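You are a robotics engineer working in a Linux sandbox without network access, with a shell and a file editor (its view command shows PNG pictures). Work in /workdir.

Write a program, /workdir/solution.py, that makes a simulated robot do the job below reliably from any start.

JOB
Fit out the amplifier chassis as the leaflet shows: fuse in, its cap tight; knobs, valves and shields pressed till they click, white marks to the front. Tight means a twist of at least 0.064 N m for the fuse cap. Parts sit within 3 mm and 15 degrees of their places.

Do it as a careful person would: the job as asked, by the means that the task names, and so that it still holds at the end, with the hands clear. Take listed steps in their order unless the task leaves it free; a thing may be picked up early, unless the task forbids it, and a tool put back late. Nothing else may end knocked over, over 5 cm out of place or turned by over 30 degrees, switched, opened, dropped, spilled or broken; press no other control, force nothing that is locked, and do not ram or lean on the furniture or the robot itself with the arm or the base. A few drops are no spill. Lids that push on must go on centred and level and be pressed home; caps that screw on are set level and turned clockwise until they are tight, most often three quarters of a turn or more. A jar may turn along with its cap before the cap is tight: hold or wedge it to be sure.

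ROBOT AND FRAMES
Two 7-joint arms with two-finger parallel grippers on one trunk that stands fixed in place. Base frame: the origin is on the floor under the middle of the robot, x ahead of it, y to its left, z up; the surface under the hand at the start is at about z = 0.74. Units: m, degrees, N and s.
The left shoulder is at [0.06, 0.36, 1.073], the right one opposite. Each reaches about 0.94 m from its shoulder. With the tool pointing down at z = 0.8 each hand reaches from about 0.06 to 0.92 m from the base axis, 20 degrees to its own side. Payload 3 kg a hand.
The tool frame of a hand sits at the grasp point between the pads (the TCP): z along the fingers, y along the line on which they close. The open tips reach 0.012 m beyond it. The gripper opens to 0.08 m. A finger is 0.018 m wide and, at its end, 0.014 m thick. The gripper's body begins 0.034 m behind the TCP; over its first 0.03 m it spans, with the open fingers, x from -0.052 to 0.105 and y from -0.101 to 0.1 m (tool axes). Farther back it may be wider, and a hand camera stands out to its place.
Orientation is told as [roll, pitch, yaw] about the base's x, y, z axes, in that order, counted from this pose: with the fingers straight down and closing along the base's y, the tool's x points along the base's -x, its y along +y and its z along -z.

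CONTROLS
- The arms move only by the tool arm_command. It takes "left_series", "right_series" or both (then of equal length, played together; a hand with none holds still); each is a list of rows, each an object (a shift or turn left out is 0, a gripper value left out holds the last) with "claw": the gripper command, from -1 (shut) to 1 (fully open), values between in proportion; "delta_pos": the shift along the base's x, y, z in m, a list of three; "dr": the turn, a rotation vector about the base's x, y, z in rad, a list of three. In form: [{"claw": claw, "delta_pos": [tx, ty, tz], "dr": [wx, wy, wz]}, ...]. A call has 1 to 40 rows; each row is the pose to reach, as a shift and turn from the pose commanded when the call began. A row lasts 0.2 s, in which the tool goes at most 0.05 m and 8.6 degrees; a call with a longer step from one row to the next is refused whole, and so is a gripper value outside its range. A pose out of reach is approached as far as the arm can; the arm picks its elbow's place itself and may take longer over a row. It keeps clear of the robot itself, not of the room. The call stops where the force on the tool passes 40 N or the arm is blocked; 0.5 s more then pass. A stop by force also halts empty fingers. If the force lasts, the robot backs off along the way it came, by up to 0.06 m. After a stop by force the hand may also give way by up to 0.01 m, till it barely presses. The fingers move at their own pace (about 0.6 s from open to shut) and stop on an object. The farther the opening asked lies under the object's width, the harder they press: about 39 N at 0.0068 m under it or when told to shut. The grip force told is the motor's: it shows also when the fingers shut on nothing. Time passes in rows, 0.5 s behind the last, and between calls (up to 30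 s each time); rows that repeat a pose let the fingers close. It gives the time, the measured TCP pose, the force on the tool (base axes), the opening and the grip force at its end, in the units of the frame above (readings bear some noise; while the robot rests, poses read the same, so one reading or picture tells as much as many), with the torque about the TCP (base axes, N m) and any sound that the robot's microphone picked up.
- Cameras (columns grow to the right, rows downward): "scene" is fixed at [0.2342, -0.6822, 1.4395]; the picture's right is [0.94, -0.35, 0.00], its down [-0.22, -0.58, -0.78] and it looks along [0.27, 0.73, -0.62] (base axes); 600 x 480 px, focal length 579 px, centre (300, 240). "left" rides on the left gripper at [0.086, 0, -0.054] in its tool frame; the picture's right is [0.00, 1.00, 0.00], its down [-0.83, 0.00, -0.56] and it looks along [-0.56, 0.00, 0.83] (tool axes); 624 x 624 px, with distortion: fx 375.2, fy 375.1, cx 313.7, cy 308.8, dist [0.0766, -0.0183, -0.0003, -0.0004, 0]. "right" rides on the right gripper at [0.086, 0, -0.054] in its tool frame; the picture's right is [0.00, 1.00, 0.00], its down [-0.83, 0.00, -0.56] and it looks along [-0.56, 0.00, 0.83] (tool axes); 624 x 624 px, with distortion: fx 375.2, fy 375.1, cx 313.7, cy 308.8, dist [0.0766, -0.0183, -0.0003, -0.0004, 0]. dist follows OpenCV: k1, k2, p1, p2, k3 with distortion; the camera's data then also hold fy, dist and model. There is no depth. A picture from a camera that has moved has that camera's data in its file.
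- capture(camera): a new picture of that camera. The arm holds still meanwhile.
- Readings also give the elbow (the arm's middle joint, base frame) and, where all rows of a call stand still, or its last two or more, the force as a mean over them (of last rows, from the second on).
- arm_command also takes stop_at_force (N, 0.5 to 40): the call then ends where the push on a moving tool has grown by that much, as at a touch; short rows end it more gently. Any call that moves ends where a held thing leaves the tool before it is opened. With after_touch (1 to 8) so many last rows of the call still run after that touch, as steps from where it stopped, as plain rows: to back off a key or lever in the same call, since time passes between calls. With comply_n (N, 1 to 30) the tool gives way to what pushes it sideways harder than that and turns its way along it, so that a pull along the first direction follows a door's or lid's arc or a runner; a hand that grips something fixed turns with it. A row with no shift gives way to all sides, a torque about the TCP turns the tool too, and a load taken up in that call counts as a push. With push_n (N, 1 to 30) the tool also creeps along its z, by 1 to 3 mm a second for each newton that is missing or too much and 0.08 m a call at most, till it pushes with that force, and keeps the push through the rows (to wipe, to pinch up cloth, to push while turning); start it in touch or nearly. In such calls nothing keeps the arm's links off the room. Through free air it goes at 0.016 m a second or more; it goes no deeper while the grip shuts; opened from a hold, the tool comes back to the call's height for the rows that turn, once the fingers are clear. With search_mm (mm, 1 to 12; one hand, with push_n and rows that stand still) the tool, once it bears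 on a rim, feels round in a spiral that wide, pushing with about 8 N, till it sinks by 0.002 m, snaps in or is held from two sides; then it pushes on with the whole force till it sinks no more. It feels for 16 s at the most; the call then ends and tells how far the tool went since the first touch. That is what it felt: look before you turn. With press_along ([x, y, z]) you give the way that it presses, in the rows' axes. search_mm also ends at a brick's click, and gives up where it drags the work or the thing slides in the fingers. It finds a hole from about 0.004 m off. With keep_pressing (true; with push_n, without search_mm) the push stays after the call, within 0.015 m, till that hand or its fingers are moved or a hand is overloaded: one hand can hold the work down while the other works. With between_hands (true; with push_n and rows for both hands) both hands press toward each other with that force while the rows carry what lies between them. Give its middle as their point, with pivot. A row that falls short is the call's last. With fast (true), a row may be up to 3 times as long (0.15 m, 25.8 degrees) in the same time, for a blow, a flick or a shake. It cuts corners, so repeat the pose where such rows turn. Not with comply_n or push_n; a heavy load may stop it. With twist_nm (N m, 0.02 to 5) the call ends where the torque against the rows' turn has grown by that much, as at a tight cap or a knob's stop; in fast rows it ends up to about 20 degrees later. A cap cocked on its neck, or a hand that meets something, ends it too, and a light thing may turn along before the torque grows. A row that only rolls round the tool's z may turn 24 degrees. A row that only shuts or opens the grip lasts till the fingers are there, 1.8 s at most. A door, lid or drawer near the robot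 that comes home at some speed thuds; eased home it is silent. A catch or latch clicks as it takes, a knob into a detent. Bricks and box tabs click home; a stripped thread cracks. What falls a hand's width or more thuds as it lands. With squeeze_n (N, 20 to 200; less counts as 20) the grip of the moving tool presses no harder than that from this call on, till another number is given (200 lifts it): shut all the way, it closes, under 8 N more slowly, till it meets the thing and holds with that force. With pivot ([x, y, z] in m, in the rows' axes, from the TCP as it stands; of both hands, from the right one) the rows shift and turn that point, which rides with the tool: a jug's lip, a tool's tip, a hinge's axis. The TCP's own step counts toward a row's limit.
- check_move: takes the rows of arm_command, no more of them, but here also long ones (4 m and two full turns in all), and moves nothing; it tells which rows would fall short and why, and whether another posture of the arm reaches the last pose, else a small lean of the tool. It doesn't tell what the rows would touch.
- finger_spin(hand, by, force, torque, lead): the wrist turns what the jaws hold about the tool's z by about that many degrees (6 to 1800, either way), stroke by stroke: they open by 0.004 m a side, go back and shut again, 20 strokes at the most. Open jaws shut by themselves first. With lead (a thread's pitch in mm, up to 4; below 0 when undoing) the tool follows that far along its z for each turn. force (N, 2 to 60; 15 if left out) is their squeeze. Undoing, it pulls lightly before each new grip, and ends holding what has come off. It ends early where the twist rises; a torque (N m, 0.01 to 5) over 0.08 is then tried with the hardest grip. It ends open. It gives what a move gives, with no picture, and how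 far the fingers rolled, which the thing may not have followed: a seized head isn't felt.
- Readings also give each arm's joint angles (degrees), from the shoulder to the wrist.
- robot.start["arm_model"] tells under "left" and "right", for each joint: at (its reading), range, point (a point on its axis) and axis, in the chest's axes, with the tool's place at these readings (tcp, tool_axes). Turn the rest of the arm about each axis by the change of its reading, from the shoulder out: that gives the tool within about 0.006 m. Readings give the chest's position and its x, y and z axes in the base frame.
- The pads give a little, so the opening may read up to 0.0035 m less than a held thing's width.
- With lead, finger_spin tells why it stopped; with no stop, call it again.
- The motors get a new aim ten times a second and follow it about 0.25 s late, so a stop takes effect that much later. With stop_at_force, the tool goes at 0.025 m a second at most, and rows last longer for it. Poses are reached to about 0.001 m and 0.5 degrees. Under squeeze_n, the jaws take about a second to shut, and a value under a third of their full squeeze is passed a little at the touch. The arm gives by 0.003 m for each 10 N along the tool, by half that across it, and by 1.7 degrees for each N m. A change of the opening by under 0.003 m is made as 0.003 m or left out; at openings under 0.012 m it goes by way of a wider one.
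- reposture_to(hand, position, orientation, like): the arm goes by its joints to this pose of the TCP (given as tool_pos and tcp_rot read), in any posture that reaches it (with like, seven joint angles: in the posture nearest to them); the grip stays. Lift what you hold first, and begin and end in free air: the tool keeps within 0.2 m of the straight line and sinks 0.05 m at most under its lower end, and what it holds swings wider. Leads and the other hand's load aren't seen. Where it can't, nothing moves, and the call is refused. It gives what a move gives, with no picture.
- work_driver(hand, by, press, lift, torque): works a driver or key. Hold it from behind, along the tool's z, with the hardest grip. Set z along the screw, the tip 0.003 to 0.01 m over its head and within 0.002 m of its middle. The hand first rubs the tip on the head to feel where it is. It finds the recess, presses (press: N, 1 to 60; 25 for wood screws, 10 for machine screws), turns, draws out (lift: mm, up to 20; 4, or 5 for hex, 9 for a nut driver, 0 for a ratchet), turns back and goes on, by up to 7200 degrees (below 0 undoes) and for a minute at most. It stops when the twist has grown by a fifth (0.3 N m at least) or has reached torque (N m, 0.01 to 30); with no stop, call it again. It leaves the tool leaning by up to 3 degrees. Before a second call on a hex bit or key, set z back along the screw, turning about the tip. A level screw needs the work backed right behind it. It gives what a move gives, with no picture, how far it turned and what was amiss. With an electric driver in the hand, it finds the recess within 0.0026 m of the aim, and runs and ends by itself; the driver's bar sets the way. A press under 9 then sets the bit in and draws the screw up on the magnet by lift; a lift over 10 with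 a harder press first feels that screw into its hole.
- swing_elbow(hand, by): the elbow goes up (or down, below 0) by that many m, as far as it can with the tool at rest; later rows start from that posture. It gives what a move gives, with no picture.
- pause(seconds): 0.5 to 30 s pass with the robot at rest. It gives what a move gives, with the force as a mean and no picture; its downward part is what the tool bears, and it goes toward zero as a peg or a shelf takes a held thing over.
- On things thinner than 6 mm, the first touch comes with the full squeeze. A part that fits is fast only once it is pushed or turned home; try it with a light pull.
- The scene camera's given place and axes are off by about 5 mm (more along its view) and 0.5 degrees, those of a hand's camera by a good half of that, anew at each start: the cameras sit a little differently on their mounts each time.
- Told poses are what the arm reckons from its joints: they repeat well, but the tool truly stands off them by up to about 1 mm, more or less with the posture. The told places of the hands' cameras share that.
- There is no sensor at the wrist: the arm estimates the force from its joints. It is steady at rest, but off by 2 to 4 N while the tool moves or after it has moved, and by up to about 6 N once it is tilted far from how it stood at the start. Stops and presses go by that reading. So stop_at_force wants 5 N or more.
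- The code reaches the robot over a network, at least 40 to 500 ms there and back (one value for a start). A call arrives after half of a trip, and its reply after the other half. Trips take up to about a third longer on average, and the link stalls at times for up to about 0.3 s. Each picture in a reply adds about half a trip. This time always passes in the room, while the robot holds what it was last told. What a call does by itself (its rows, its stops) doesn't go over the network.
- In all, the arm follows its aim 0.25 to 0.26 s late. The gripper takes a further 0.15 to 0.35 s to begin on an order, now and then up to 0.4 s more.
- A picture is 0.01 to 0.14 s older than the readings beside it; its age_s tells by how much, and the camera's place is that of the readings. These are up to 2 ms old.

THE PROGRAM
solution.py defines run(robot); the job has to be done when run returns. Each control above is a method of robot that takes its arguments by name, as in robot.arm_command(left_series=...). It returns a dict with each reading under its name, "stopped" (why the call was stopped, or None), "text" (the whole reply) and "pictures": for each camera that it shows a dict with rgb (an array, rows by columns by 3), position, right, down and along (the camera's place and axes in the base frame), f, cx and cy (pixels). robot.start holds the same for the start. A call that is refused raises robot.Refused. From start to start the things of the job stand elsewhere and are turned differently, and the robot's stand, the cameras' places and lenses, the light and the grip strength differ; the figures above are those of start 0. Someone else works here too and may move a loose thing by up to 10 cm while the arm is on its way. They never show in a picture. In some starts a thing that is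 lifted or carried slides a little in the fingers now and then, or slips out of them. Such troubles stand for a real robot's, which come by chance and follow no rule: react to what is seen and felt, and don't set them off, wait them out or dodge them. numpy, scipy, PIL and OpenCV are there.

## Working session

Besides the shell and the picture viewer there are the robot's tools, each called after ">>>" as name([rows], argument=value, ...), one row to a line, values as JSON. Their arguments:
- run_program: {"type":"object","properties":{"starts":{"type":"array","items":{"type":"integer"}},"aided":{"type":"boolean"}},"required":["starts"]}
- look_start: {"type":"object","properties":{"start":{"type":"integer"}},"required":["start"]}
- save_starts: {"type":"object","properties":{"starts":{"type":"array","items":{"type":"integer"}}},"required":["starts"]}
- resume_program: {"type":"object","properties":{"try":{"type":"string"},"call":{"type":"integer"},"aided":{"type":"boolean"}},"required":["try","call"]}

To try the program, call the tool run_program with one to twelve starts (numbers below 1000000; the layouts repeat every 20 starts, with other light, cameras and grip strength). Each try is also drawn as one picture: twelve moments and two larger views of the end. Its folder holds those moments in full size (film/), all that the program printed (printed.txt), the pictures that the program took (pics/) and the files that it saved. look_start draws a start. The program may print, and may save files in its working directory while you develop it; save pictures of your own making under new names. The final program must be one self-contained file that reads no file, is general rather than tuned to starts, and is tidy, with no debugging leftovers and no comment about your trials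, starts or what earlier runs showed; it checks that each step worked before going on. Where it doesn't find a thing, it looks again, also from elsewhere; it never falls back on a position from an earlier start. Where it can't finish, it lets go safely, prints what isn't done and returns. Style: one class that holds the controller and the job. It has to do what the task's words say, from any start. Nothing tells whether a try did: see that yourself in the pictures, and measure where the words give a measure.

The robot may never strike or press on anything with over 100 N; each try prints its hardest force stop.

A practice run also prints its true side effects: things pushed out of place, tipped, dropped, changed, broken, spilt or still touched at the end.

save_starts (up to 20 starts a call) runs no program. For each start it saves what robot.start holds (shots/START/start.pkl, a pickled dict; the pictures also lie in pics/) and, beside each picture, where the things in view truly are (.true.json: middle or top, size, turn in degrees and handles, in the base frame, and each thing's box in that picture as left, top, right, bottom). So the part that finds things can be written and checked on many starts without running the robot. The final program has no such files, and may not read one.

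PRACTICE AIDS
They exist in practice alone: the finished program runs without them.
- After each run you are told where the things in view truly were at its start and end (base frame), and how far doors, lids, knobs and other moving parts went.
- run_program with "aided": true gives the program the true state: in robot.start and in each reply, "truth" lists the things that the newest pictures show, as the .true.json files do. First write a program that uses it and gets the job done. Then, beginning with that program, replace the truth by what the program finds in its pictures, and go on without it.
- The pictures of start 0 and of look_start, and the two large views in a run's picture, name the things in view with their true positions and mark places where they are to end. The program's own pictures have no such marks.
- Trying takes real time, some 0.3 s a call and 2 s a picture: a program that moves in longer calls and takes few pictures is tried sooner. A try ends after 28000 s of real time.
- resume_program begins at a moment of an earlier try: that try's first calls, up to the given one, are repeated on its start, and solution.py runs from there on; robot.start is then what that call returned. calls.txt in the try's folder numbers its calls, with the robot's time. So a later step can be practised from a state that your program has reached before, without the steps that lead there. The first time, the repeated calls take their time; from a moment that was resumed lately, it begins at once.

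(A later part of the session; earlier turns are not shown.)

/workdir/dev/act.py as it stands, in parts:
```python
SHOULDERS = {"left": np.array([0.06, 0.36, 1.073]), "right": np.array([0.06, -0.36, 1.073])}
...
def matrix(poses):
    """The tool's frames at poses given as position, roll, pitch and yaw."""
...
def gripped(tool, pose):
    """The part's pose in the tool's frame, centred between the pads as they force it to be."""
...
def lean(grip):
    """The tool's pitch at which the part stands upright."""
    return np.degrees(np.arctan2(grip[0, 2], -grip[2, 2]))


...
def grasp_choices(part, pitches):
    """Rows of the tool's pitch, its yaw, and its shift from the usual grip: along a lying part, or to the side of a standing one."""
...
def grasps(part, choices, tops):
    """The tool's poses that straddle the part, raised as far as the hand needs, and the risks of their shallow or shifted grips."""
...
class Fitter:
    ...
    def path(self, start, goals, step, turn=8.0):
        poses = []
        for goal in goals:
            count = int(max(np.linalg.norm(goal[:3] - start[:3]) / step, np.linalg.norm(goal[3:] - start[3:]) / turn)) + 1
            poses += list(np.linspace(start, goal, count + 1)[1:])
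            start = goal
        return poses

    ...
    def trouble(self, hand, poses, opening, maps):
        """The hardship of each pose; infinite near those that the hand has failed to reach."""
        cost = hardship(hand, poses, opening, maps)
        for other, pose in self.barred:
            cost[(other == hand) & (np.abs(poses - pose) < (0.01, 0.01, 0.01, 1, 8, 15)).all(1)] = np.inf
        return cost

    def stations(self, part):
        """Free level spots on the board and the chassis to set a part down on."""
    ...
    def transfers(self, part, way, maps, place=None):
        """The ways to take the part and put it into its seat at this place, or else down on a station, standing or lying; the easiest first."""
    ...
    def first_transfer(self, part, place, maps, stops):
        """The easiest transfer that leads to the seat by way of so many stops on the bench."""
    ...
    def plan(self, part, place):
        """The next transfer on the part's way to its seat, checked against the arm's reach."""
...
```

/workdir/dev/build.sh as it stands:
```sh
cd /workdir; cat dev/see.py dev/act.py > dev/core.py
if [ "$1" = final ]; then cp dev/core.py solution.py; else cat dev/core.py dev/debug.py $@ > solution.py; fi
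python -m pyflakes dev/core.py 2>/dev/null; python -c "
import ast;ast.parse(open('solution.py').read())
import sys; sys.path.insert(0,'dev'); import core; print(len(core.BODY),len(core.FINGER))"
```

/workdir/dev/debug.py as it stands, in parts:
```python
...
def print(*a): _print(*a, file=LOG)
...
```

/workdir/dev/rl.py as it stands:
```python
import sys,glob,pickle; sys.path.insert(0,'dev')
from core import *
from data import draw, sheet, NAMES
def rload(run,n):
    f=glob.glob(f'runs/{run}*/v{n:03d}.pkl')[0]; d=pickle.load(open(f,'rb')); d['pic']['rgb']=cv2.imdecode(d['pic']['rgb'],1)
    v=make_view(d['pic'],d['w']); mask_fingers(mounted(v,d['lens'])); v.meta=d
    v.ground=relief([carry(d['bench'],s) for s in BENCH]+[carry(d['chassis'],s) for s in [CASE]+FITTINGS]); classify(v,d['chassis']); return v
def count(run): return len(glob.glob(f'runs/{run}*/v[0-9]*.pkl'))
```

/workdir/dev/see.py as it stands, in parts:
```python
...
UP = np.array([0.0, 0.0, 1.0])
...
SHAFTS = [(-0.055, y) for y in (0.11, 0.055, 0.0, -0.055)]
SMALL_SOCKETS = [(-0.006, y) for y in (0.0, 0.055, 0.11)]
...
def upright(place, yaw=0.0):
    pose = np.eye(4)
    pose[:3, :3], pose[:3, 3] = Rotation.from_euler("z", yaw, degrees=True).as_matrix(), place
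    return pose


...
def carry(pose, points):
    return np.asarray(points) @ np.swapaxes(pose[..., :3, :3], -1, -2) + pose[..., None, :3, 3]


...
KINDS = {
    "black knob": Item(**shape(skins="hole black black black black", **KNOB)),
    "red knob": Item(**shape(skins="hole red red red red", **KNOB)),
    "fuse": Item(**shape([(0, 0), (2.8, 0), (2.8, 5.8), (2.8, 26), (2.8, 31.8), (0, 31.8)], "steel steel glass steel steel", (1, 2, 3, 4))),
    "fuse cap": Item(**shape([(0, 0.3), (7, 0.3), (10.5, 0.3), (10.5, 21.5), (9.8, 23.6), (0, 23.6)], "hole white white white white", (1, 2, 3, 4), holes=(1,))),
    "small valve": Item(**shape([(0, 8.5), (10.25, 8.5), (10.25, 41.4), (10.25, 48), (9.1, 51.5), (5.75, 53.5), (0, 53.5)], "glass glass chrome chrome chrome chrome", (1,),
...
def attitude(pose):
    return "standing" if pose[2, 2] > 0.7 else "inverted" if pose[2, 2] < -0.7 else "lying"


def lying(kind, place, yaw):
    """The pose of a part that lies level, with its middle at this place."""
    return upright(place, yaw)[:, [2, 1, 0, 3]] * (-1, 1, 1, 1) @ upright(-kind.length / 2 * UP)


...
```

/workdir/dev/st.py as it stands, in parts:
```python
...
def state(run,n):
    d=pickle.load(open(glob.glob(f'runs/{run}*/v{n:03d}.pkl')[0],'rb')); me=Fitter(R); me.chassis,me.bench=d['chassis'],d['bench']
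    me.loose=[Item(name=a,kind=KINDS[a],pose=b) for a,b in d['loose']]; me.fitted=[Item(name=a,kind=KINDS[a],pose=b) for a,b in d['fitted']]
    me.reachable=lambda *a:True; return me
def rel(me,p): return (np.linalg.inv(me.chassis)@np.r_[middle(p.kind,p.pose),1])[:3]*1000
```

```bash
cd /workdir && sed -n 361,706p dev/act.py
```

```text
                observe(views, part, 1)
            self.loose += found

    def search(self, name):
        """The next loose part of this kind; looks again, also from elsewhere, if one is missing."""
        for stands in ([{}], [dict(x=-0.26, ys=(0.36, 0.12), pitch=20), dict(x=0.0, ys=(0.36, 0.12), pitch=25)]):
            if name in self.missing():
                self.take_stock([view for hand in SHOULDERS for stand in stands for view in self.survey(hand, **stand)])
        parts = [part for part in self.loose if part.name == name]
        return max(parts, key=lambda part: (part.pose[2, 3] > PLATE - 0.005, attitude(part.pose) == "standing", -part.pose[0, 3]), default=None)

    # Planning

    def trouble(self, hand, poses, opening, maps):
        """The hardship of each pose; infinite near those that the hand has failed to reach."""
        cost = hardship(hand, poses, opening, maps)
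        for other, pose in self.barred:
            cost[(other == hand) & (np.abs(poses - pose) < (0.01, 0.01, 0.01, 1, 8, 15)).all(1)] = np.inf
        return cost

    def stations(self, part):
        """Free level spots on the board and the chassis to set a part down on."""
        solids = self.obstacles(part)
        spots = carry(self.bench, block(np.arange(-0.165, 0.09, 0.005), np.arange(-0.33, 0.33, 0.005), [0]))
        spots[:, 2] = level(relief(solids), spots)
        around = level(relief(solids, 0.001), spots[:, None] + lathe([(r, 0) for r in (0.008, 0.016, part.kind.radius + 0.008)]))
        spots = spots[(np.ptp(around, axis=1) < 0.001) & (np.abs(spots[:, 2:] - (BOARD, PLATE)).min(1) < 0.001)]
        cramped = level(relief(solids, 0.045), spots) > spots[:, 2] + 0.055
        spots, chosen = spots[np.argsort(cramped + np.linalg.norm((spots - self.seat((-0.16, 0), 0))[:, :2], axis=1))], []
        while len(spots) and len(chosen) < 12:
            chosen.append(spots[0])
            spots = spots[np.linalg.norm(spots - spots[0], axis=1) > 0.06]
        return np.array(chosen)

    def transfers(self, part, way, maps, place=None):
        """The ways to take the part and put it into its seat at this place, or else down on a station, standing or lying; the easiest first."""
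        kind, found = part.kind, []
        feet = [self.seat(place, kind.release)] if place else self.stations(part) + (way == "lying") * kind.radius * UP
        choices = grasp_choices(part, (0, -5, -10, -20, -30, 15) if place else np.arange(-50, 56, 5))
        takes, risks = grasps(part, choices, maps[0])
        grips = [gripped(tool, part.pose) for tool in matrix(takes)]
        pitches = np.array([lean(grip) - (way == "lying") * np.copysign(90, lean(grip)) for grip in grips])
        usable = np.flatnonzero((np.abs(pitches) < 58) & np.isfinite(risks))
        for hand in SHOULDERS:
            costs = risks[usable] + self.trouble(hand, takes[usable], kind.width + 0.014, maps)
            ranks = np.argsort(costs + np.abs(pitches[usable]) / 15)[:min(np.isfinite(costs).sum(), 200 if place else 12)]
            for cost, k in zip(costs[ranks], usable[ranks]):
                grip, yaws = grips[k], YAWS if place else YAWS[::2]
                if place and kind.marked:
                    yaws = mark_yaw(grip, self.front()) + np.array([-360, 0, 360])
                    cost += 8 * np.clip(0.6 - grip[0, 0], 0, 0.25)  # the camera is to see the mark
                for foot in feet:
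                    puts = placing(grip, foot, pitches[k], yaws) if place else resting(kind, grip, foot, pitches[k], yaws, maps[0])
                    totals = cost + self.trouble(hand, puts, kind.width + 0.008, maps) + np.abs(puts[:, 5] - takes[k, 5]) / 360
                    found += [Item(cost=total, part=part, hand=hand, choice=choices[k], take=takes[k], put=put, grip=grip, way=way, final=bool(place))
                              for total, put in zip(totals, puts) if total < np.inf]
        return sorted(found, key=lambda transfer: transfer.cost)

    def first_transfer(self, part, place, maps, stops):
        """The easiest transfer that leads to the seat by way of so many stops on the bench."""
        if not stops:
            return next(iter(self.transfers(part, "standing", maps, place)), None) if attitude(part.pose) == "standing" else None
        for way in ("standing", "lying")[:stops]:
            tried = []
            for transfer in self.transfers(part, way, maps):
                pose = matrix(transfer.put) @ transfer.grip
                turn = pose[:3, 2 if way == "lying" else 0] * (way == "lying" or part.kind.marked)
                alike = [spot for spot, other in tried if np.linalg.norm(turn - other) < 0.5]
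                if len(tried) < 16 and len(alike) < (3 if turn.any() else 10) and all(np.linalg.norm(pose[:3, 3] - spot) > 0.03 for spot in alike):
                    tried.append((pose[:3, 3], turn))
                    if self.first_transfer(Item(name=part.name, kind=part.kind, pose=pose), place, maps, stops - 1):
                        return transfer
        return None

    def moves(self, part, *absent):
        """The transfers that put the part elsewhere on the bench, were these other parts not there."""
        return self.transfers(part, "standing" if attitude(part.pose) == "standing" else "lying", self.maps(part, *absent))

    def clearing(self, part):
        """The easiest transfer that takes a loose neighbour out of the hand's way to this part."""
        near = sorted((other for other in self.loose if other is not part and gap(part, other) < 0.11), key=lambda other: gap(part, other))
        for group in (group for count in (1, 2, 3) for group in combinations(near, count)):
            if self.moves(part, *group):
                for transfer in (transfer for other in group for transfer in self.moves(other)):
                    if gap(part, Item(kind=transfer.part.kind, pose=matrix(transfer.put) @ transfer.grip)) > 0.11:
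                        return transfer
        return None

    def plan(self, part, place):
        """The next transfer on the part's way to its seat, checked against the arm's reach."""
        maps, stops = self.maps(part), 0
        for hand in SHOULDERS:
            self.unwind(hand)
        while stops < 4 and len(self.barred) < 40:
            transfer = self.first_transfer(part, place, maps, stops) if stops < 3 else self.clearing(part)
            if not transfer:
                stops += 1
                continue
            hand, way = transfer.hand, [transfer.take + 0.1 * RISE, transfer.take, transfer.take + 0.1 * RISE, transfer.put + 0.07 * RISE, transfer.put]
            if self.reachable(hand, way):
                return transfer
            self.barred.append((hand, transfer.put if self.reachable(hand, way[:2]) else transfer.take))
        return None

    def stance(self, hand, point, reach, opening, span, part):
        """The easiest pose with the tool's axis on this point, this far beyond the TCP, that leaves room for so many steps clockwise."""
        maps, options = self.maps(part), []
        for pitch in (0, -5, -10, -20, -30):
            poses = placing(upright(reach * UP), point, pitch, YAWS)
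            costs = np.convolve(hardship(hand, poses, opening, maps) + np.abs(YAWS - self.aim[hand][5]) / 180, np.ones(span + 1), "valid")
            options += zip(costs, poses[span:])
        cost, pose = min(options, key=lambda option: option[0])
        return pose - self.offset if cost < np.inf else None

    # Handling

    def approach(self, part, transfer):
        """Goes down over the part under the camera's eye, and tells whether it rests as planned."""
        hand, kind, planned, views = transfer.hand, part.kind, part.pose, []
        for height, slack in ((0.10, 0.012), (0.035, 0.004)):
            before = middle(kind, part.pose)
            pose = transfer.take + height * RISE + np.r_[before - middle(kind, planned), 0, 0, 0]
            if not (self.move(hand, pose) if views else self.travel(hand, pose, kind.width + 0.014)):
                self.barred.append((hand, transfer.take))
                return False
            views.append(self.picture(hand, part))
            if observe(views[-1:], part, 250 * slack) < LIKELY or np.linalg.norm(middle(kind, part.pose) - before) > slack:
                self.miss(part)
                return False
        observe(views, part, 1)
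        turn = (part.pose[:3, :3] * planned[:3, :3]).sum(0)[0 if kind.marked and attitude(planned) == "standing" else 2]
        return np.linalg.norm(middle(kind, part.pose) - middle(kind, planned)) < 0.005 and turn > 0.99

    def take(self, part, transfer):
        """Grips the part, and measures how it sits in the fingers and how these sit before the camera."""
        hand, kind, prone = transfer.hand, part.kind, attitude(part.pose) == "lying"
        choices = grasp_choices(part, transfer.choice[:1])
        choice = choices[np.abs((choices - transfer.choice) * (1, 1, 1000)).sum(1).argmin()]
        pose = grasps(part, choice[None], self.maps(part)[0])[0][0]
        pose[2] = min(pose[2], transfer.take[2] + 0.002) - prone * max(0.006 - kind.radius, 0)
        pose -= self.offset
        self.move(hand, pose + 0.03 * RISE, pose, step=0.01, stop_at_force=10)
        if np.linalg.norm((self.measured(hand) - pose)[:3]) > 0.003:
            self.barred.append((hand, transfer.take))
            self.rise(hand)
            return False
        self.hold(hand, opening=0.0)
        self.held, self.grip = part, gripped(matrix(self.measured(hand) + self.offset), part.pose)
        if not max(kind.width - 0.004, kind.width / 2) < self.width(hand) < 2 * kind.radius + 0.004:
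            self.barred.append((hand, transfer.take))
            self.let_go(hand)
            self.miss(part)
            return False
        view = self.picture(hand, part)
        pivot = (view.tool[:3, 3] - part.pose[:3, 3]) @ part.pose[:3, 2]
        pose = refine([view], kind, view.tool @ self.grip, (0.7, 0.7, 0.3 * prone, 0, prone, 0, 3), FINE, pivot, jaw_axes(view), faces=False)
        self.grip = gripped(view.tool, pose)
        self.grips_seen[hand] += 1
        self.lens[hand][0] -= (carry(pose, [pivot * UP])[0] - view.tool[:3, 3]) @ view.tool[:3, 1] / self.grips_seen[hand]
        return True

    def let_go(self, hand):
        """Opens the fingers and lifts them clear; a part that has left them before is struck off the list."""
        part = self.held
        if self.holding(hand):
            part.pose = matrix(self.measured(hand) + self.offset) @ self.grip
        else:
            self.forget(part)
        self.hold(hand, opening=max(self.width(hand), part.kind.width) + 0.008)
        self.held = self.grip = None
        self.rise(hand)

    def check_grip(self, hand):
        """Looks at the held part, which may have slipped in the fingers; returns the picture, or None if the part is gone."""
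        if not self.holding(hand):
            return None
        view = self.picture(hand, self.held)
        self.grip = gripped(view.tool, track_held(view, self.held.kind, view.tool @ self.grip))
        return view

    def foot_height(self, hand):
        return (matrix(self.measured(hand) + self.offset) @ self.grip)[2, 3]

    def set_down(self, hand, put, way):
        """Puts the held part down on the bench, till it touches."""
        part, foot = self.held, (matrix(put) @ self.grip)[:3, 3]
        if self.travel(hand, put + 0.02 * RISE) and self.check_grip(hand) and way == "standing":
            foot[2] = level(relief(self.fixed()), foot)
            put = placing(self.grip, foot, lean(self.grip), [put[5]])[0] - self.offset
        if self.holding(hand) and self.move(hand, put + 0.012 * RISE):
            self.move(hand, put - 0.002 * RISE, step=0.002, stop_at_force=5)
        self.let_go(hand)
        if way == "standing":
            part.pose = upright(np.r_[part.pose[:2, 3], foot[2]], heading(part.pose[:3, 0]))

    def lay_aside(self, hand):
        """Stands the held part on the handiest free spot."""
        kind, maps = self.held.kind, self.maps()
        puts = np.vstack([resting(kind, self.grip, foot, lean(self.grip), YAWS, maps[0]) for foot in self.stations(self.held)])
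        costs = self.trouble(hand, puts, kind.width + 0.008, maps) + np.abs(puts[:, 5] - self.aim[hand][5]) / 180
        self.set_down(hand, puts[costs.argmin()], "standing")

    def lined_up(self, place, yaw):
        """The pose in which the held part stands in its seat, its mark to the front if the hand has room for that; None if it has none."""
        kind, tops = self.held.kind, relief(self.obstacles(), 0.001)
        yaws = [yaw + wrap(mark_yaw(self.grip, self.front()) - yaw) * kind.marked, yaw]
        poses = placing(self.grip, self.seat(place, kind.release), lean(self.grip), yaws)
        return next(iter(poses[clearance(poses, np.vstack([BODY, fingers(kind.width + 0.008)]), tops) > 0] - self.offset), None)

    def enter(self, hand, place, yaw):
        """Lines the held part up over its seat and feels it in, as far as it goes without force."""
        kind = self.held.kind
        hover = (level(relief(self.obstacles()), self.seat(place, 0)) + 0.014 - kind.release) * RISE
        for looks in range(4):
            pose = self.lined_up(place, yaw)
            if pose is None:
                return False
            if looks == 3 or looks and np.linalg.norm((pose + hover - self.aim[hand]) / (0.0015, 0.0015, 0.003, 2, 2, 6)) < 1:
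                break
            view = (self.move if looks else self.travel)(hand, pose + hover) and self.check_grip(hand)
            if not view:
                return False
            if not self.locate(hand, view) and not looks:
                self.relocate(hand)
                pose = self.lined_up(place, yaw)
                if pose is None or not self.travel(hand, pose + hover):
                    return False
        self.clicked = False
        self.move(hand, pose + hover, pose, step=0.002, stop_at_force=6)
        for options in (dict(rows=5, push_n=8), dict(rows=3, push_n=10, search_mm=5)):
            if self.holding(hand) and self.foot_height(hand) > kind.rim - 0.003:
                self.hold(hand, press_along=[0, 0, -1], **options)
        entered = self.holding(hand) and self.foot_height(hand) < kind.rim - 0.003
        if not entered:
            self.rise(hand, 0.02)
        return entered

    def seated(self, hand, part, place, height, least=LIKELY):
        """Looks whether the released part stands on its place, its foot no higher than this, with its mark to the front."""
        kind, ahead = part.kind, heading(-self.front())
        if kind.marked and abs(wrap(self.aim[hand][5] - ahead)) > 45 or np.linalg.norm((self.aim[hand][:3] - self.seat(place, 0))[:2]) > 0.03:
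            view = self.look(hand, self.seat(place, height + kind.length + 0.115) + 0.11 * self.front(), 0, ahead, part)
        else:
            view = self.picture(hand, part)
        self.locate(hand, view)
        poses = np.array([upright(self.seat(place, z), heading(part.pose[:3, 0])) for z in np.arange(kind.home - 0.001, kind.rim + 0.004, 0.001)])
        pose = refine([view], kind, poses[quality([view], kind, poses, paint=False).argmax()], (0.3, 0.3, 0.5, 0.3, 0.3, 0, 0), FINE, paint=False, faces=False)
        if kind.marked:
            pose = refine([view], kind, find_mark([view], kind, pose, 0.3), (0.3, 0.3, 0.3, 0.3, 0.3, 0, 3), FINE[3:], faces=False)
        part.pose = upright(self.seat(place, pose[2, 3]), heading(pose[:3, 0]))
        if quality([view], kind, part.pose[None])[0] < least:
            return False
        self.loose = [other for other in self.loose if other is not part] + [part]
        return pose[2, 3] < height + 0.0023 and abs(wrap(heading(pose[:3, 0]) - heading(self.front()))) * kind.marked < 9

    def press(self, hand, part, place):
        """Pushes on the part's top with the shut fingertips till it clicks."""
        pose = self.stance(hand, self.seat(place, part.kind.release + part.kind.length), 0.013, 0.0, 0, part)
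        if pose is None:
            return False
        for force in (28, 36):
            if not self.clicked and self.travel(hand, pose + 0.018 * RISE, opening=0.0) and self.move(hand, pose + 0.004 * RISE):
                self.move(hand, pose - 0.022 * RISE, step=0.0012, stop_at_force=force)
                self.rise(hand, 0.02)
        part.pose = upright(self.seat(place, part.kind.home if self.clicked else part.kind.release), heading(part.pose[:3, 0]))
        return self.clicked

    def twist(self, hand, start, turn, opening):
        """Turns the cap clockwise in one stroke; tells the twist that it bore at the end, which falls away as the fingers open."""
        if not self.move(hand, start, step=0.02):
            return 0.0
        self.hold(hand, opening=0.0)
        self.move(hand, start - (0, 0, turn / 60000, 0, 0, turn))
        borne = self.state[hand + "_wrist_torque"][2]
        self.hold(hand, opening=opening)
        return borne - self.state[hand + "_wrist_torque"][2]

    def tighten(self, hand, part, place):
        """Screws the cap down its thread, then turns on until it has withstood three strokes with more than the twist asked for."""
        kind, withstood = part.kind, 0
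        opening = kind.width + 0.009
        start = self.stance(hand, self.seat(place, kind.home + kind.grip), 0, opening, 6, part)
        if start is None or not self.travel(hand, start + 0.03 * RISE, opening):
            return False
        for _ in range(round(6 * (kind.release - kind.home) / LEAD)):
            self.twist(hand, start, 60, opening)
        for turn in (60, 5, 45, 30) * 5:
            if withstood < 3:
                withstood += self.twist(hand, start, turn, opening) > TIGHT
        self.rise(hand)
        return withstood == 3 and self.seated(hand, part, place, kind.home)

    def carry_over(self, transfer, place):
        """Does one transfer, and tells whether it has left the part in its seat."""
        hand, part = transfer.hand, transfer.part
        if not (self.approach(part, transfer) and self.take(part, transfer)):
            return False
        if not transfer.final:
            self.set_down(hand, transfer.put, transfer.way)
            return False
        entered = any(self.holding(hand) and self.enter(hand, place, transfer.put[5]) for _ in range(3))
        if self.holding(hand) and not entered:
            self.lay_aside(hand)
            return False
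        self.let_go(hand)
        return entered and part.name == "shield" or self.seated(hand, part, place, part.kind.release, LIKELY if entered else SURE)

    def fit(self, name, place):
        """Brings a part of this kind to its place and makes it fast; after a mishap it starts over from where the part is."""
        self.mirages, self.barred = [], []
        for _ in range(14):
            part = self.search(name)
            if not part:
                break
            transfer = self.plan(part, place)
            if not transfer:
                self.miss(part)
            elif self.carry_over(transfer, place) and (name in ("fuse", "fuse cap") or self.press(transfer.hand, part, place)):
                fast = name != "fuse cap" or any(self.tighten(transfer.hand, part, place) for _ in range(3))
                self.forget(part)
                self.fitted.append(part)
                return fast
        return False

    def withdraw(self):
        """Puts down what is still held, and lifts the hands clear."""
        for hand in SHOULDERS:
            if self.held and self.opening[hand] == 0 and self.holding(hand):
                self.lay_aside(hand)
        self.held = None
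        self.travel("left", np.r_[self.seat((-0.1, 0), 1.15), 0, 0, 0], opening=0.08)

    def run(self):
        steps = [(name, place) for name, kind in KINDS.items() for place in kind.places]
        try:
            if self.get_bearings():
                while steps and self.fit(*steps[0]):
                    del steps[0]
        except self.robot.Refused as refusal:
            print("The robot refused a move:", refusal)
        self.withdraw()
        print("Not fitted: " + ", ".join(name for name, _ in steps) if steps else "All parts are fitted.")


def run(robot):
    Fitter(robot).run()
```

```bash
cd /workdir && cat dev/debug.py dev/drops.py dev/st.py dev/lg.py; cat /tmp/a.py; sed -n 243,260p dev/see.py
```

```text
# ---- development add-on
import pickle, time, functools
np.set_printoptions(precision=2, suppress=True, linewidth=170)
LOG = open("log.txt", "w", buffering=1)
SUMMARY = []
_print = print
def print(*a): _print(*a, file=LOG)
NAMES={'black pointer knob':'black knob','red pointer knob':'red knob','long fuse':'fuse','fuse cap':'fuse cap','small valve':'small valve','valve shield':'shield','rectifier valve':'rectifier','power valve':'power valve'}
def pp(pose): return f"[{' '.join(f'{1000*v:.1f}' for v in pose[:3])} | {' '.join(f'{v:.1f}' for v in pose[3:])}]"
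def describe(self, part, pose=None):
    pose = part.pose if pose is None else pose
    c = middle(part.kind, pose); rel = (np.linalg.inv(self.chassis) @ np.r_[c, 1])[:3] * 1000
    tilt = np.degrees(np.arccos(np.clip(pose[2, 2], -1, 1)))
    s = f"{part.name} rel {np.round(rel, 1)} tilt {tilt:.1f} mark {heading(pose[:3, 0 if tilt < 45 else 2]):.0f}"
    T = [t for t in getattr(self, "truth", []) if NAMES.get(t["name"]) == part.name]
    if T:
        t = min(T, key=lambda t: np.linalg.norm(c - t["centre"])); s += f" | err {np.round((c - t['centre']) * 1000, 1)} true tilt {t['tilt']} mark {wrap(t['yaw'] - 90):.0f}"
    return s
def patch(name):
    def deco(f):
        old = getattr(Fitter, name)
        setattr(Fitter, name, lambda self, *a, **k: f(self, functools.partial(old, self), *a, **k))
    return deco
@patch("send")
def _(self, old, hand, poses, opening=None, **o):
    r = old(hand, poses, opening, **o); st = self.state
    extra = [l for l in st["text"].split("\n") if not l.startswith(("left_", "right_", "chest", "time_s", "left joints", "right joints"))]
    print(f"    t={st['time_s']:.1f} {hand[0]} n{len(poses)} {pp(poses[-1])} err {pp(self.measured(hand) - poses[-1])} F {st[hand + '_wrist_force']} Tz {st[hand + '_wrist_torque'][2]} w {st[hand + '_gripper_width']}", opening if opening is not None else "", o or "", extra or "", "" if r else "NOT")
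    if st.get("truth"): self.truth = st["truth"]
    if "heard" in st["text"] and "snap" not in st["text"]: SUMMARY.append(f"t={st['time_s']:.0f} {[l for l in extra if 'heard' in l]}")
    return r
@patch("picture")
def _(self, old, hand, subject=None):
    cap = self.robot.capture
    class Spy:
        def capture(_, camera):
            r = cap(camera=camera); self.last = r
            if r.get("truth"): self.truth = r["truth"]
            return r
    robot, self.robot = self.robot, Spy()
    try: view = old(hand, subject)
    finally: self.robot = robot
    self.shots = getattr(self, "shots", -1) + 1; self.view = view
    pic = dict(self.last["pictures"][hand]); pic["rgb"] = cv2.imencode(".png", pic["rgb"])[1] if SAVE else None
    pickle.dump(dict(pic=pic, hand=hand, w=view.opening, lens=self.lens[hand], chassis=self.chassis, bench=self.bench, truth=self.last.get("truth"), grip=self.grip,
                     held=self.held and self.held.name, loose=[(p.name, p.pose) for p in self.loose], fitted=[(p.name, p.pose) for p in self.fitted]), open(f"v{self.shots:03d}.pkl", "wb"))
    print(f"    picture {self.shots} offset {self.offset[:3] * 1000}")
    return view
_observe = observe
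def observe(views, part, spread):
    q = _observe(views, part, spread); print(f"   observe x{len(views)} q {q:.2f}", describe(ME, part)); return q
_track = track_held
def track_held(view, kind, pose):
    new = _track(view, kind, pose); q = quality([view], kind, new[None], paint=False, faces=False)[0]
    a, b = gripped(view.tool, pose), gripped(view.tool, new)
    d = (b - a)[:3, 3] * 1000; sp = wrap(mark_yaw(b, np.eye(3)[0]) - mark_yaw(a, np.eye(3)[0])) * kind.marked
    print(f"   track q {q:.2f} foot shift {d} lean {lean(a):.1f}->{lean(b):.1f} spin {sp:.1f}", describe(ME, ME.held, new))
    if np.abs(d).max() > 1.5 or abs(sp) > 5: SUMMARY.append(f"t={ME.state['time_s']:.0f} slid {ME.held.name} {np.round(d, 1)} lean {lean(b) - lean(a):.0f} spin {sp:.0f}")
    return new
_calibrate = calibrate
def calibrate(views, frame, lens, trust, reach):
    r = _calibrate(views, frame, lens, trust, reach)
    print(f"   ticks {r[2]} shift {(r[0] - frame)[:2, 3] * 1000} yaw {heading(r[0][:3, 0]):.2f}", "" if trust else r[1] * 1000); return r
@patch("plan")
def _(self, old, part, place):
    t0 = time.time(); r = old(part, place)
    print(f"  plan {time.time() - t0:.1f}s", describe(self, part), r and f"{r.hand} cost {r.cost:.1f} {r.way} final {r.final} {pp(r.take)} -> {pp(r.put)}")
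    self.tries += 1
    return r
@patch("reachable")
def _(self, old, hand, goals):
    r = old(hand, goals)
    if not r: print("   unreachable", hand, pp(goals[1]), pp(goals[-1]))
    return r
@patch("take_stock")
def _(self, old, views):
    t0 = time.time(); old(views); print(f"  stock {time.time() - t0:.0f}s: {len(self.loose)} loose"); SUMMARY.append(f"t={self.state['time_s']:.0f} stock {len(self.loose)}+{len(self.fitted)}")
@patch("fit")
def _(self, old, name, place):
    print("==", name, place); self.tries = 0; r = old(name, place)
    if not r or self.tries > 1: SUMMARY.append(f"t={self.state['time_s']:.0f} {name} {place} {'ok' if r else 'FAILED'} after {self.tries} plans")
    return r
@patch("seated")
def _(self, old, hand, part, place, height, *a):
    r = old(hand, part, place, height, *a)
    print(f"   seated {r} q {quality([self.view], part.kind, part.pose[None])[0]:.2f} dz {1000 * (part.pose[2, 3] - height):.1f}", describe(self, part))
    if not r: SUMMARY.append(f"t={self.state['time_s']:.0f} not seated {part.name}")
    return r
@patch("take")
def _(self, old, part, transfer):
    l0 = self.lens[transfer.hand][0]; r = old(part, transfer)
    if r: print(f"   took lens {1000 * (self.lens[transfer.hand][0] - l0):.2f} lean {lean(self.grip):.1f}", describe(self, part, self.view.tool @ self.grip))
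    else: SUMMARY.append(f"t={self.state['time_s']:.0f} take failed {part.name}")
    return r
@patch("enter")
def _(self, old, hand, place, yaw):
    r = old(hand, place, yaw); t = self.state["text"]
    print(f"   entered {r} foot {1000 * self.foot_height(hand):.1f}")
    SEARCHES.append(self.held.name[:2] + ("s" if "first touch" in t else "") + ("" if r else "!"))
    return r
@patch("press")
def _(self, old, hand, part, place):
    r = old(hand, part, place)
    if not r: SUMMARY.append(f"t={self.state['time_s']:.0f} no click {part.name}")
    return r
@patch("twist")
def _(self, old, hand, start, turn, opening):
    r = old(hand, start, turn, opening); print(f"   twist {turn}: {r:.2f}")
    TW.append(r)
    if len(TW) > 12: SEARCHES.append(f"{r:.2f}"[1:])
    return r
@patch("unwind")
def _(self, old, hand):
    j = self.state[hand + "_joint angles"]; r = old(hand)
    if r or max(abs(j[0]), abs(j[2])) > 100: print("   unwound", r, hand, j, self.state[hand + "_joint angles"], pp(self.measured(hand))); SEARCHES.append("U" if r else "U!")
    return r
for _name in ("relocate", "lay_aside"):
    patch(_name)(lambda self, old, hand, n=_name: SUMMARY.append(f"t={self.state['time_s']:.0f} {n}") or old(hand))
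SEARCHES = []; TW = []; QUIET = ['stock']
SAVE = True
def run(robot):
    global ME
    ME = Fitter(robot); t0 = time.time()
    try: ME.run()
    finally:
        _print("; ".join(s for s in SUMMARY if not any(w in s for w in QUIET))[:900]); _print(" ".join(SEARCHES)[:120] * (len(QUIET) < 2), f"| fitted {len(ME.fitted)} sim {ME.state['time_s']:.0f}s real {time.time() - t0:.0f}s")

# ---- practice only: let parts fall while they are carried
import zlib
DROP = dict(step=-1, chosen=None, done=set())
@patch("fit")
def _(self, old, name, place):
    if DROP["chosen"] is None:
        DROP["rng"] = np.random.default_rng(zlib.crc32(self.robot.start["pictures"]["left"]["rgb"].tobytes()))
        r = DROP["rng"]; DROP["chosen"] = {int(r.integers(0, 4)), int(r.integers(4, 6)), int(r.integers(6, 9)), int(r.integers(9, 12)), int(r.integers(12, 15))}
    DROP["step"] += 1
    old(name, place)
    return True
@patch("send")
def _(self, old, hand, poses, opening=None, **o):
    if self.held and self.opening[hand] == 0 and DROP["step"] in DROP["chosen"] - DROP["done"] and len(poses) > 3 and not o and opening is None:
        DROP["done"].add(DROP["step"]); k = int(DROP["rng"].integers(2, len(poses)))
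        old(hand, poses[:k]); at = self.aim[hand].copy()
        old(hand, [at], self.width(hand) + 0.012); old(hand, [at], 0.0)
        rel = (np.linalg.inv(self.chassis) @ matrix(at) @ self.grip)[:3, 3] * 1000
        SUMMARY.append(f"DROP{DROP['step']} {np.round(rel)}"); print("   DROP", rel)
        return False
    return old(hand, poses, opening, **o)
QUIET += ["slid", "heard", "not seated"]
from rl import *
np.set_printoptions(precision=3,suppress=True,linewidth=170)
class R:
    start={h+k:v for h in SHOULDERS for k,v in (("_tool_pos",PARKED[h][:3]),("_tcp_rot",np.zeros(3)),("_joint angles",np.zeros(7)))}
def state(run,n):
    d=pickle.load(open(glob.glob(f'runs/{run}*/v{n:03d}.pkl')[0],'rb')); me=Fitter(R); me.chassis,me.bench=d['chassis'],d['bench']
    me.loose=[Item(name=a,kind=KINDS[a],pose=b) for a,b in d['loose']]; me.fitted=[Item(name=a,kind=KINDS[a],pose=b) for a,b in d['fitted']]
    me.reachable=lambda *a:True; return me
def rel(me,p): return (np.linalg.inv(me.chassis)@np.r_[middle(p.kind,p.pose),1])[:3]*1000
import sys,re,glob
# lg.py run step [all]
f=glob.glob(f'runs/{sys.argv[1]}*/log.txt')[0] if '/' not in sys.argv[1] else sys.argv[1]
steps=re.split(r'(?m)^(?===)',open(f).read())
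for n in sys.argv[2].split(','):
    for l in steps[int(n)].split('\n'):
        if 'all' not in sys.argv:
            if l.startswith('    t=') and not re.search(r'stop_at|push_n|NOT|heard',l): continue
            if 'observe x6' in l or 'observe x10' in l or 'observe x4' in l: continue
            if l.startswith('    picture'): print('p'+l.split()[1],end=''); continue
        l=re.sub(r"the force on the tool changed.*","",l); l=l.replace("'press_along': [0, 0, -1], ","").replace('stop_at_force','stop').replace(' foot shift','').replace('true tilt','T').replace('-0.0 ','0 ').replace('.0 ',' ')
        print(re.sub(r' +',' ',l)[:210])
import sys; sys.path.insert(0,'dev')
from st import *
for run,n,name,place in (('033_start232',120,'shield',SMALL_SOCKETS[2]),('033_start232',36,'black knob',SHAFTS[2])):
    me=state(run,n); part=[p for p in me.loose if p.name==name][0]; print(rel(me,part),attitude(part.pose),[(p.name,rel(me,p).round()) for p in me.loose if abs(rel(me,p)[1])<200])
    maps=me.maps(part); T=me.transfers(part,'lying',maps); print(len(T))
    for t in T[:3]: print(t.cost,t.hand,t.take,t.put)
    ch=grasp_choices(part,np.arange(-50,56,5)); takes,risks=grasps(part,ch,maps[0]); ok=np.isfinite(risks)&(np.abs(ch[:,0])>32); print('grasps',ok.sum(),[np.isfinite(me.trouble(h,takes[ok],part.kind.width+.014,maps)).sum() for h in SHOULDERS])
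    points, tangents, lengths, signs = (np.concatenate(group, 1) for group in zip(*groups))
    return carry(poses, points), tangents @ poses[:, :3, :3].transpose(0, 2, 1), lengths, signs


def edge_evidence(view, kind, poses, blur, paint=True):
    """How much contrast the picture has across the part's edges at each pose: marks from -0.9 to 2 and their weights."""
    points, tangents, lengths, signs = edge_probes(kind, poses, view.eye, paint)
    pixels = project(view, points)
    run = project(view, points + tangents * 0.001) - pixels
    scale = np.linalg.norm(run, axis=-1) + 1e-9
    across = run[..., ::-1] * (1, -1) * (1.2 * blur / scale[..., None])
    if blur not in view.blurred:
        view.blurred[blur] = cv2.GaussianBlur(view.rgb, (0, 0), blur)
    step = sample(view.blurred[blur], pixels + across) - sample(view.blurred[blur], pixels - across)
    contrast = np.where(signs != 0, np.maximum(signs * step[..., 1:].mean(-1), 0), np.sqrt((step * step).mean(-1)))
    shortening = scale * ((points - view.eye) @ view.pose[:3, 2]) / view.focal[0] / 0.001
    return np.log1p(np.minimum(contrast, 60) / 3) - 0.9, lengths * np.clip(shortening, 0, 1) * visible(view, points, pixels)
```

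```bash
cd /workdir && sh dev/build.sh && cat > /tmp/a.py <<'E'
import sys; sys.path.insert(0,'dev')
from st import *
for run,n,name,place in (('033_start232',120,'shield',SMALL_SOCKETS[2]),('033_start232',36,'black knob',SHAFTS[2])):
    me=state(run,n); part=[p for p in me.loose if p.name==name][0]; print(rel(me,part),attitude(part.pose))
    maps=me.maps(part); T=me.transfers(part,'lying',maps); print(len(T))
    tried=[]
    for transfer in T:
        pose = matrix(transfer.put) @ transfer.grip
        turn = pose[:3, 2]
        alike = [spot for spot, other in tried if np.linalg.norm(turn - other) < 0.5]
        if len(tried) < 16 and len(alike) < 3 and all(np.linalg.norm(pose[:3, 3] - spot) > 0.03 for spot in alike):
            tried.append((pose[:3, 3], turn))
            it=Item(name=part.name, kind=part.kind, pose=pose)
            T2=me.transfers(it,'standing',maps)
            print(rel(me,it).round(), turn.round(2), transfer.hand, transfer.choice, transfer.put[3:], len(T2), bool(me.first_transfer(it,place,maps,1)))
E
python /tmp/a.py
```

```text
1125 168
[-36.439 222.275 789.5  ] inverted
467
[-165.  -66.  767.] [1. 0. 0.] left [35. 60.  0.] [  0. -55.   0.] 0 False
[-161.   89.  767.] [1. 0. 0.] left [35. 60.  0.] [  0. -55.   0.] 0 False
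[-165. -126.  767.] [1. 0. 0.] left [35. 60.  0.] [  0. -55.   0.] 0 False
[-165.  -66.  767.] [0.5  0.87 0.  ] left [-40.   0.   0.] [   0.   50. -120.] 0 False
[-165. -126.  767.] [0.5  0.87 0.  ] left [-40.   0.   0.] [   0.   50. -120.] 0 False
[-161.  159.  767.] [ 0.17 -0.98  0.  ] left [-40.   0.   0.] [  0.  50. 100.] 0 False
[-161.  159.  767.] [0.77 0.64 0.  ] left [-40.   0.   0.] [   0.   50. -140.] 0 False
[-161.   89.  767.] [ 0.77 -0.64  0.  ] right [-40.   0.   0.] [  0.  50. 140.] 0 False
[-161.  159.  767.] [ 0.77 -0.64  0.  ] right [-40.   0.   0.] [  0.  50. 140.] 0 False
[-109.006   65.582  757.5  ] inverted
380
[-166.   84.  767.] [0.77 0.64 0.  ] left [-35.   0.   0.] [   0.      54.999 -140.   ] 0 False
[-161.  144.  767.] [0.77 0.64 0.  ] left [-35.   0.   0.] [   0.      54.999 -140.   ] 0 False
[-161.   -1.  767.] [ 0.77 -0.64  0.  ] right [-35.   0.   0.] [  0.     54.999 140.   ] 0 False
[-166.   84.  767.] [ 0.77 -0.64  0.  ] right [-35.   0.   0.] [  0.     54.999 140.   ] 0 False
[-161.   -1.  767.] [1. 0. 0.] left [  45. -180.    0.] [  0.    -44.999   0.   ] 0 False
[-166.   84.  767.] [1. 0. 0.] left [  45. -180.    0.] [  0.    -44.999   0.   ] 0 False
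[-161. -131.  767.] [1. 0. 0.] left [  45. -180.    0.] [  0.    -44.999   0.   ] 0 False
[-161.   -1.  767.] [0.77 0.64 0.  ] right [ 50. 180.   0.] [  0.    -39.999  40.   ] 0 False
[-161. -131.  768.] [ 0.77 -0.64  0.  ] right [-35.   0.   0.] [  0.     54.999 140.   ] 0 False
```

```bash
cd /workdir && cat > /tmp/a.py <<'E'
import sys,time; sys.path.insert(0,'dev')
from st import *
for run,n,name,place in (('033_start232',120,'shield',SMALL_SOCKETS[2]),('033_start232',36,'black knob',SHAFTS[2])):
    me=state(run,n); part=[p for p in me.loose if p.name==name][0]; print(rel(me,part),attitude(part.pose))
    S=me.stations(part); print(carry(np.linalg.inv(me.chassis),S).round(3).tolist())
    maps=me.maps(part); kind=part.kind
    t0=time.time()
    for s in S:
        row=''
        for yaw in range(0,360,30):
            it=Item(name=part.name, kind=kind, pose=lying(kind,s+kind.radius*UP,yaw))
            ch=grasp_choices(it,np.arange(-50,56,5)); takes,risks=grasps(it,ch,maps[0]); grips=[gripped(t,it.pose) for t in matrix(takes)]
            le=np.array([lean(g) for g in grips])
            ok=np.isfinite(risks)&np.any([np.isfinite(me.trouble(h,takes,kind.width+.014,maps)) for h in SHOULDERS],0)
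            row+=' '+('T' if (ok&(np.abs(le)<58)).any() else '-')+('F' if (ok&(np.abs(le)>122)).any() else '-')
        print((carry(np.linalg.inv(me.chassis),[s])[0]*1000).round(),row)
    print(time.time()-t0)
E
python /tmp/a.py
```

```text
[-36.439 222.275 789.5  ] inverted
[[-0.105, 0.024, 0.749], [-0.11, -0.036, 0.749], [-0.165, -0.066, 0.749], [-0.161, 0.089, 0.749], [-0.11, -0.096, 0.749], [-0.165, -0.126, 0.749], [-0.111, 0.124, 0.749], [-0.161, 0.159, 0.749], [-0.11, -0.156, 0.749], [-0.165, -0.186, 0.749], [-0.106, 0.184, 0.749], [-0.046, 0.184, 0.749]]
[-105.   24.  749.]  -- -- -- -- -- -- -- -- -- -- -- --
[-110.  -36.  749.]  -- -- -- -- -- -- -- -- -- -- -- --
[-165.  -66.  749.]  -- -- -- -- -- -- T- T- T- -- -- --
[-161.   89.  749.]  -- -- -- -- T- T- T- -F -- -- -- -F
[-110.  -96.  749.]  -- -- -- -- -- -- -- T- -- -- -- --
[-165. -126.  749.]  -F -F -F -- T- -F TF TF T- T- -- -F
[-111.  124.  749.]  -- -- -- -- T- T- T- -- -- -- -- --
[-161.  159.  749.]  -F -F -- T- TF TF TF TF T- -- -F -F
[-110. -156.  749.]  -- -- -- -- -- T- T- T- -- -- -- --
[-165. -186.  749.]  -- -F -F -- T- TF TF TF -- -- -- --
[-106.  184.  749.]  -- -- -- T- -- -- -- T- -- -- -- --
[-46. 184. 749.]  -- -- -- T- -- -- -- -- -- -- -- --
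11.045374870300293
[-109.006   65.582  757.5  ] inverted
[[-0.161, -0.001, 0.749], [-0.121, 0.044, 0.749], [-0.106, -0.026, 0.749], [-0.166, 0.084, 0.749], [-0.121, -0.086, 0.749], [-0.111, 0.109, 0.749], [-0.161, -0.131, 0.749], [-0.161, 0.144, 0.749], [-0.101, -0.146, 0.749], [-0.106, 0.169, 0.749], [0.039, 0.199, 0.749], [0.069, -0.201, 0.749]]
[-161.   -1.  749.]  -F -F -- -- T- T- TF T- T- -- -- -F
[-121.   44.  749.]  -F -- -- -- -- T- T- T- -- -- -- --
[-106.  -26.  749.]  -- -- -- -- -- -- T- -- -- -- -- --
[-166.   84.  749.]  -F -F -F -- T- T- TF T- T- -- -F -F
[-121.  -86.  749.]  -F -F -- -- -- T- T- T- -- -- -- --
[-111.  109.  749.]  -F -- -- -- -- T- T- T- -- -- -- --
[-161. -131.  749.]  -F -- -F -- T- T- T- -- -- -- -- -F
[-161.  144.  749.]  -F -F -- -- -- -- T- T- T- -- -F --
[-101. -146.  749.]  -- -- -- -- -- -- -- -- -- -- -- --
[-106.  169.  749.]  -- -- -- -- -- -- -- -- -- -- -- --
[ 39. 199. 749.]  -- -- -- -- -- -- -- -- -- -- -- --
[  69. -201.  749.]  -- -- -- -- -- -- -- -- -- -- -- --
9.743751049041748
```

```bash
cd /workdir && cat dev/mc.py; cat dev/rl.py
```

```text
import sys; sys.path.insert(0,'dev')
from p1 import *
# mc.py mode n seed
mode,N,seed=sys.argv[1],int(sys.argv[2]),int(sys.argv[3])
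def upto(me,name,n):
    for nm,k in KINDS.items():
        for i,place in enumerate(k.places):
            if nm==name and i==n: return place
            ps=[p for p in me.loose if p.name==nm and not getattr(p,'keep',0)]
            if not ps: continue
            p=ps[0]; p.pose=upright(me.seat(place,k.home),180); me.forget(p); me.fitted.append(p)
def free(me,part,margin):
    tops=relief(me.obstacles(part),margin); h=solid(part); z=level(relief(me.fixed()),middle(part.kind,part.pose))
    return z>0 and (level(tops,h)<z+0.0025).all() and (level(relief(me.fixed()),carry(part.pose,np.array([0.3,0.7])[:,None]*UP*part.kind.length))>z-0.001).all()
def drop(me,part,rng,reach,lie,margin):
    c=middle(part.kind,part.pose).copy(); g=relief(me.fixed())
    while 1:
        d=rng.uniform(-reach,reach,2)
        if np.hypot(*d)>reach: continue
        q=np.r_[c[:2]+d,0]; q[2]=level(g,q)
        if q[2]>BOARD+0.001: continue
        if lie: p=lying(part.kind,q+part.kind.radius*UP,rng.uniform(0,360))
        else: p=upright(q,rng.uniform(0,360))
        part.pose=p
        if free(me,part,margin): return
def run(me,name,place):
    out=[]; t0=time.time(); me.barred=[]
    for _ in range(6):
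        part=me.search(name); tr=me.plan(part,place)
        if not tr: return False,out,time.time()-t0
        p=tr.part; out.append(f"{'' if p is part else 'CLEAR '}{tr.hand[0]} {tr.cost:.1f} s{1000*tr.choice[2]:.0f} {pp(tr.take)}>{pp(tr.put)}")
        p.pose=matrix(tr.put)@tr.grip
        if tr.final: return True,out,time.time()-t0
        if tr.way=='standing': p.pose=upright(np.r_[p.pose[:2,3],level(relief(me.fixed()),p.pose[:3,3])],heading(p.pose[:3,0]))
    return False,out,time.time()-t0
if __name__=='__main__':
  ok=0; lens=[]; times=[]
  for i in range(N):
    rng=np.random.default_rng(seed+i); l=rng.integers(20); me=scene(l,rng.uniform(0,360))
    for p in me.loose:
        if attitude(p.pose)=='lying' and not free(me,p,0.001): drop(me,p,rng,0.04,True,0.002)
    name={'knob':rng.choice(['black knob']*3+['red knob']),'cap':'fuse cap','capS':'fuse cap','capE':'fuse cap','shield':'shield','shieldS':'shield','drop':rng.choice([k for k in KINDS for _ in KINDS[k].places])}[mode]
    ps=[p for p in me.loose if p.name==name]
    if not ps: continue
    part=ps[rng.integers(len(ps))]; part.keep=1; place=upto(me,name,rng.integers(len(ps)))
    drop(me,part,rng,{'shield':0.05,'cap':0.08}.get(mode,0.1),mode in('cap','shield','drop'),0.003 if mode!='drop' else 0.001)
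    if mode=='capS':
        part.pose=upright(me.seat((-0.09,-0.22),BOARD)); drop(me,part,rng,0.2,False,0.003)
    if mode=='capE':
        side=rng.random()<0.6; d=rng.uniform(0.014,0.032); hd=(-90 if side else 180)+rng.uniform(-20,20)
        part.pose=lying(part.kind,UP,hd); part.pose[:3,3]=me.seat((rng.uniform(-.185,.08),-.35-d) if side else (-.185-d,rng.uniform(-.35,0)),TABLE+.0105)-part.pose[:3,2]*.0118
    me.search=lambda name:part
    rel=(middle(part.kind,part.pose)-me.chassis[:3,3])*1000; hd=heading(part.pose[:3,2 if attitude(part.pose)=='lying' else 0]); g=min([gap(part,o) for o in me.loose if o is not part] or [1])
    r,out,t=run(me,name,place); ok+=r; lens.append(len(out)); times.append(t)
    if not r or 'all' in sys.argv or any('CLEAR' in o for o in out): print(seed+i,'ok' if r else 'FAIL',l,name,f"({rel[0]:.0f},{rel[1]:.0f},{rel[2]:.0f}) h{hd:.0f} gap {1000*g:.0f} {t:.0f}s",' ; '.join(out),flush=True)
  print(mode,ok,'of',len(lens),np.bincount(lens),f'mean {np.mean(times):.0f}s max {max(times):.0f}s')
  if 'why' in sys.argv:
    maps=me.maps(part); kind=part.kind; ch=grasp_choices(part,np.arange(-50,56,5)); takes,risk=grasps(part,ch,maps[0])
    for hand in SHOULDERS:
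        c=hardship(hand,takes,kind.width+0.014,maps); s=strain(hand,takes)
        cb=clearance(takes,BODY,maps[0]); cf=clearance(takes,fingers(kind.width+0.014),maps[0])
        for t,h,r,a,b,e,f in zip(takes,ch,risk,c,s,cb,cf):
            if np.isfinite(b) and (np.isfinite(r) or h[0]==0): print(hand[0],pp(t),f"s{1000*h[2]:.0f} risk {r:.1f} hard {a:.1f} {b:.1f} body {1000*e:.1f} fing {1000*f:.1f}")
    for way in('standing','lying'): print(way,len(me.transfers(part,way,maps)))
import sys,glob,pickle; sys.path.insert(0,'dev')
from core import *
from data import draw, sheet, NAMES
def rload(run,n):
    f=glob.glob(f'runs/{run}*/v{n:03d}.pkl')[0]; d=pickle.load(open(f,'rb')); d['pic']['rgb']=cv2.imdecode(d['pic']['rgb'],1)
    v=make_view(d['pic'],d['w']); mask_fingers(mounted(v,d['lens'])); v.meta=d
    v.ground=relief([carry(d['bench'],s) for s in BENCH]+[carry(d['chassis'],s) for s in [CASE]+FITTINGS]); classify(v,d['chassis']); return v
def count(run): return len(glob.glob(f'runs/{run}*/v[0-9]*.pkl'))
```

```bash
cd /workdir && cp dev/act.py dev/act_034.py && cp dev/see.py dev/see_034.py && python - <<'E'
s=open('dev/act.py').read()
old="""            ranks = np.argsort(costs + np.abs(pitches[usable]) / 15)[:min(np.isfinite(costs).sum(), 200 if place else 12)]
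"""
new="""            ranks = np.argsort(costs + np.abs(pitches[usable]) / 15)[:np.isfinite(costs).sum()]
            ranks = ranks[:200] if place else np.union1d(ranks[:8], ranks[np.unique(choices[usable[ranks], 0], return_index=True)[1]])
"""
assert old in s; s=s.replace(old,new)
old="""                if len(tried) < 16 and len(alike) < (3 if turn.any() else 10) and all(np.linalg.norm(pose[:3, 3] - spot) > 0.03 for spot in alike):
"""
new="""                if len(tried) < 20 * stops and len(alike) < (3 * stops if turn.any() else 10) and all(np.linalg.norm(pose[:3, 3] - spot) > 0.03 for spot in alike):
"""
assert old in s; s=s.replace(old,new)
open('dev/act.py','w').write(s)
s=open('dev/mc.py').read()
s=s.replace("'drop':rng.choice([k for k in KINDS for _ in KINDS[k].places])}[mode]","'drop':rng.choice([k for k in KINDS for _ in KINDS[k].places]),'inv':rng.choice(['black knob','red knob','fuse cap','shield'])}[mode]")
s=s.replace("    if mode=='capS':\n","    if mode=='inv': part.pose=part.pose@upright(part.kind.length*UP)*(1,-1,-1,1)\n    if mode=='capS':\n")
open('dev/mc.py','w').write(s)
E
sh dev/build.sh; cat > /tmp/a.py <<'E'
import sys,time; sys.path.insert(0,'dev')
from st import *
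for run,n,name,place in (('033_start232',120,'shield',SMALL_SOCKETS[2]),('033_start232',36,'black knob',SHAFTS[2])):
    me=state(run,n); part=[p for p in me.loose if p.name==name][0]; print(rel(me,part),attitude(part.pose))
    t0=time.time(); t=me.plan(part,place); print(time.time()-t0, t and (t.hand,t.cost,t.take,t.put))
E
python /tmp/a.py & timeout 500 python dev/mc.py inv 12 0 all | cut -c1-260; wait
```

```text
1125 168
[-36.439 222.275 789.5  ] inverted
3.7548656463623047 None
[-109.006   65.582  757.5  ] inverted
3.7052993774414062 NoneTraceback (most recent call last):
  File "/workdir/dev/mc.py", line 39, in <module>
    rng=np.random.default_rng(seed+i); l=rng.integers(20); me=scene(l,rng.uniform(0,360))
                                                              ~~~~~^^^^^^^^^^^^^^^^^^^^^^
  File "/workdir/dev/p1.py", line 18, in scene
    if t['tilt']>45: p=lying(head); p[:3,3]=np.array(t['centre'])-p[:3,2]*k.length/2
                       ~~~~~^^^^^^
TypeError: lying() missing 2 required positional arguments: 'place' and 'yaw'
```

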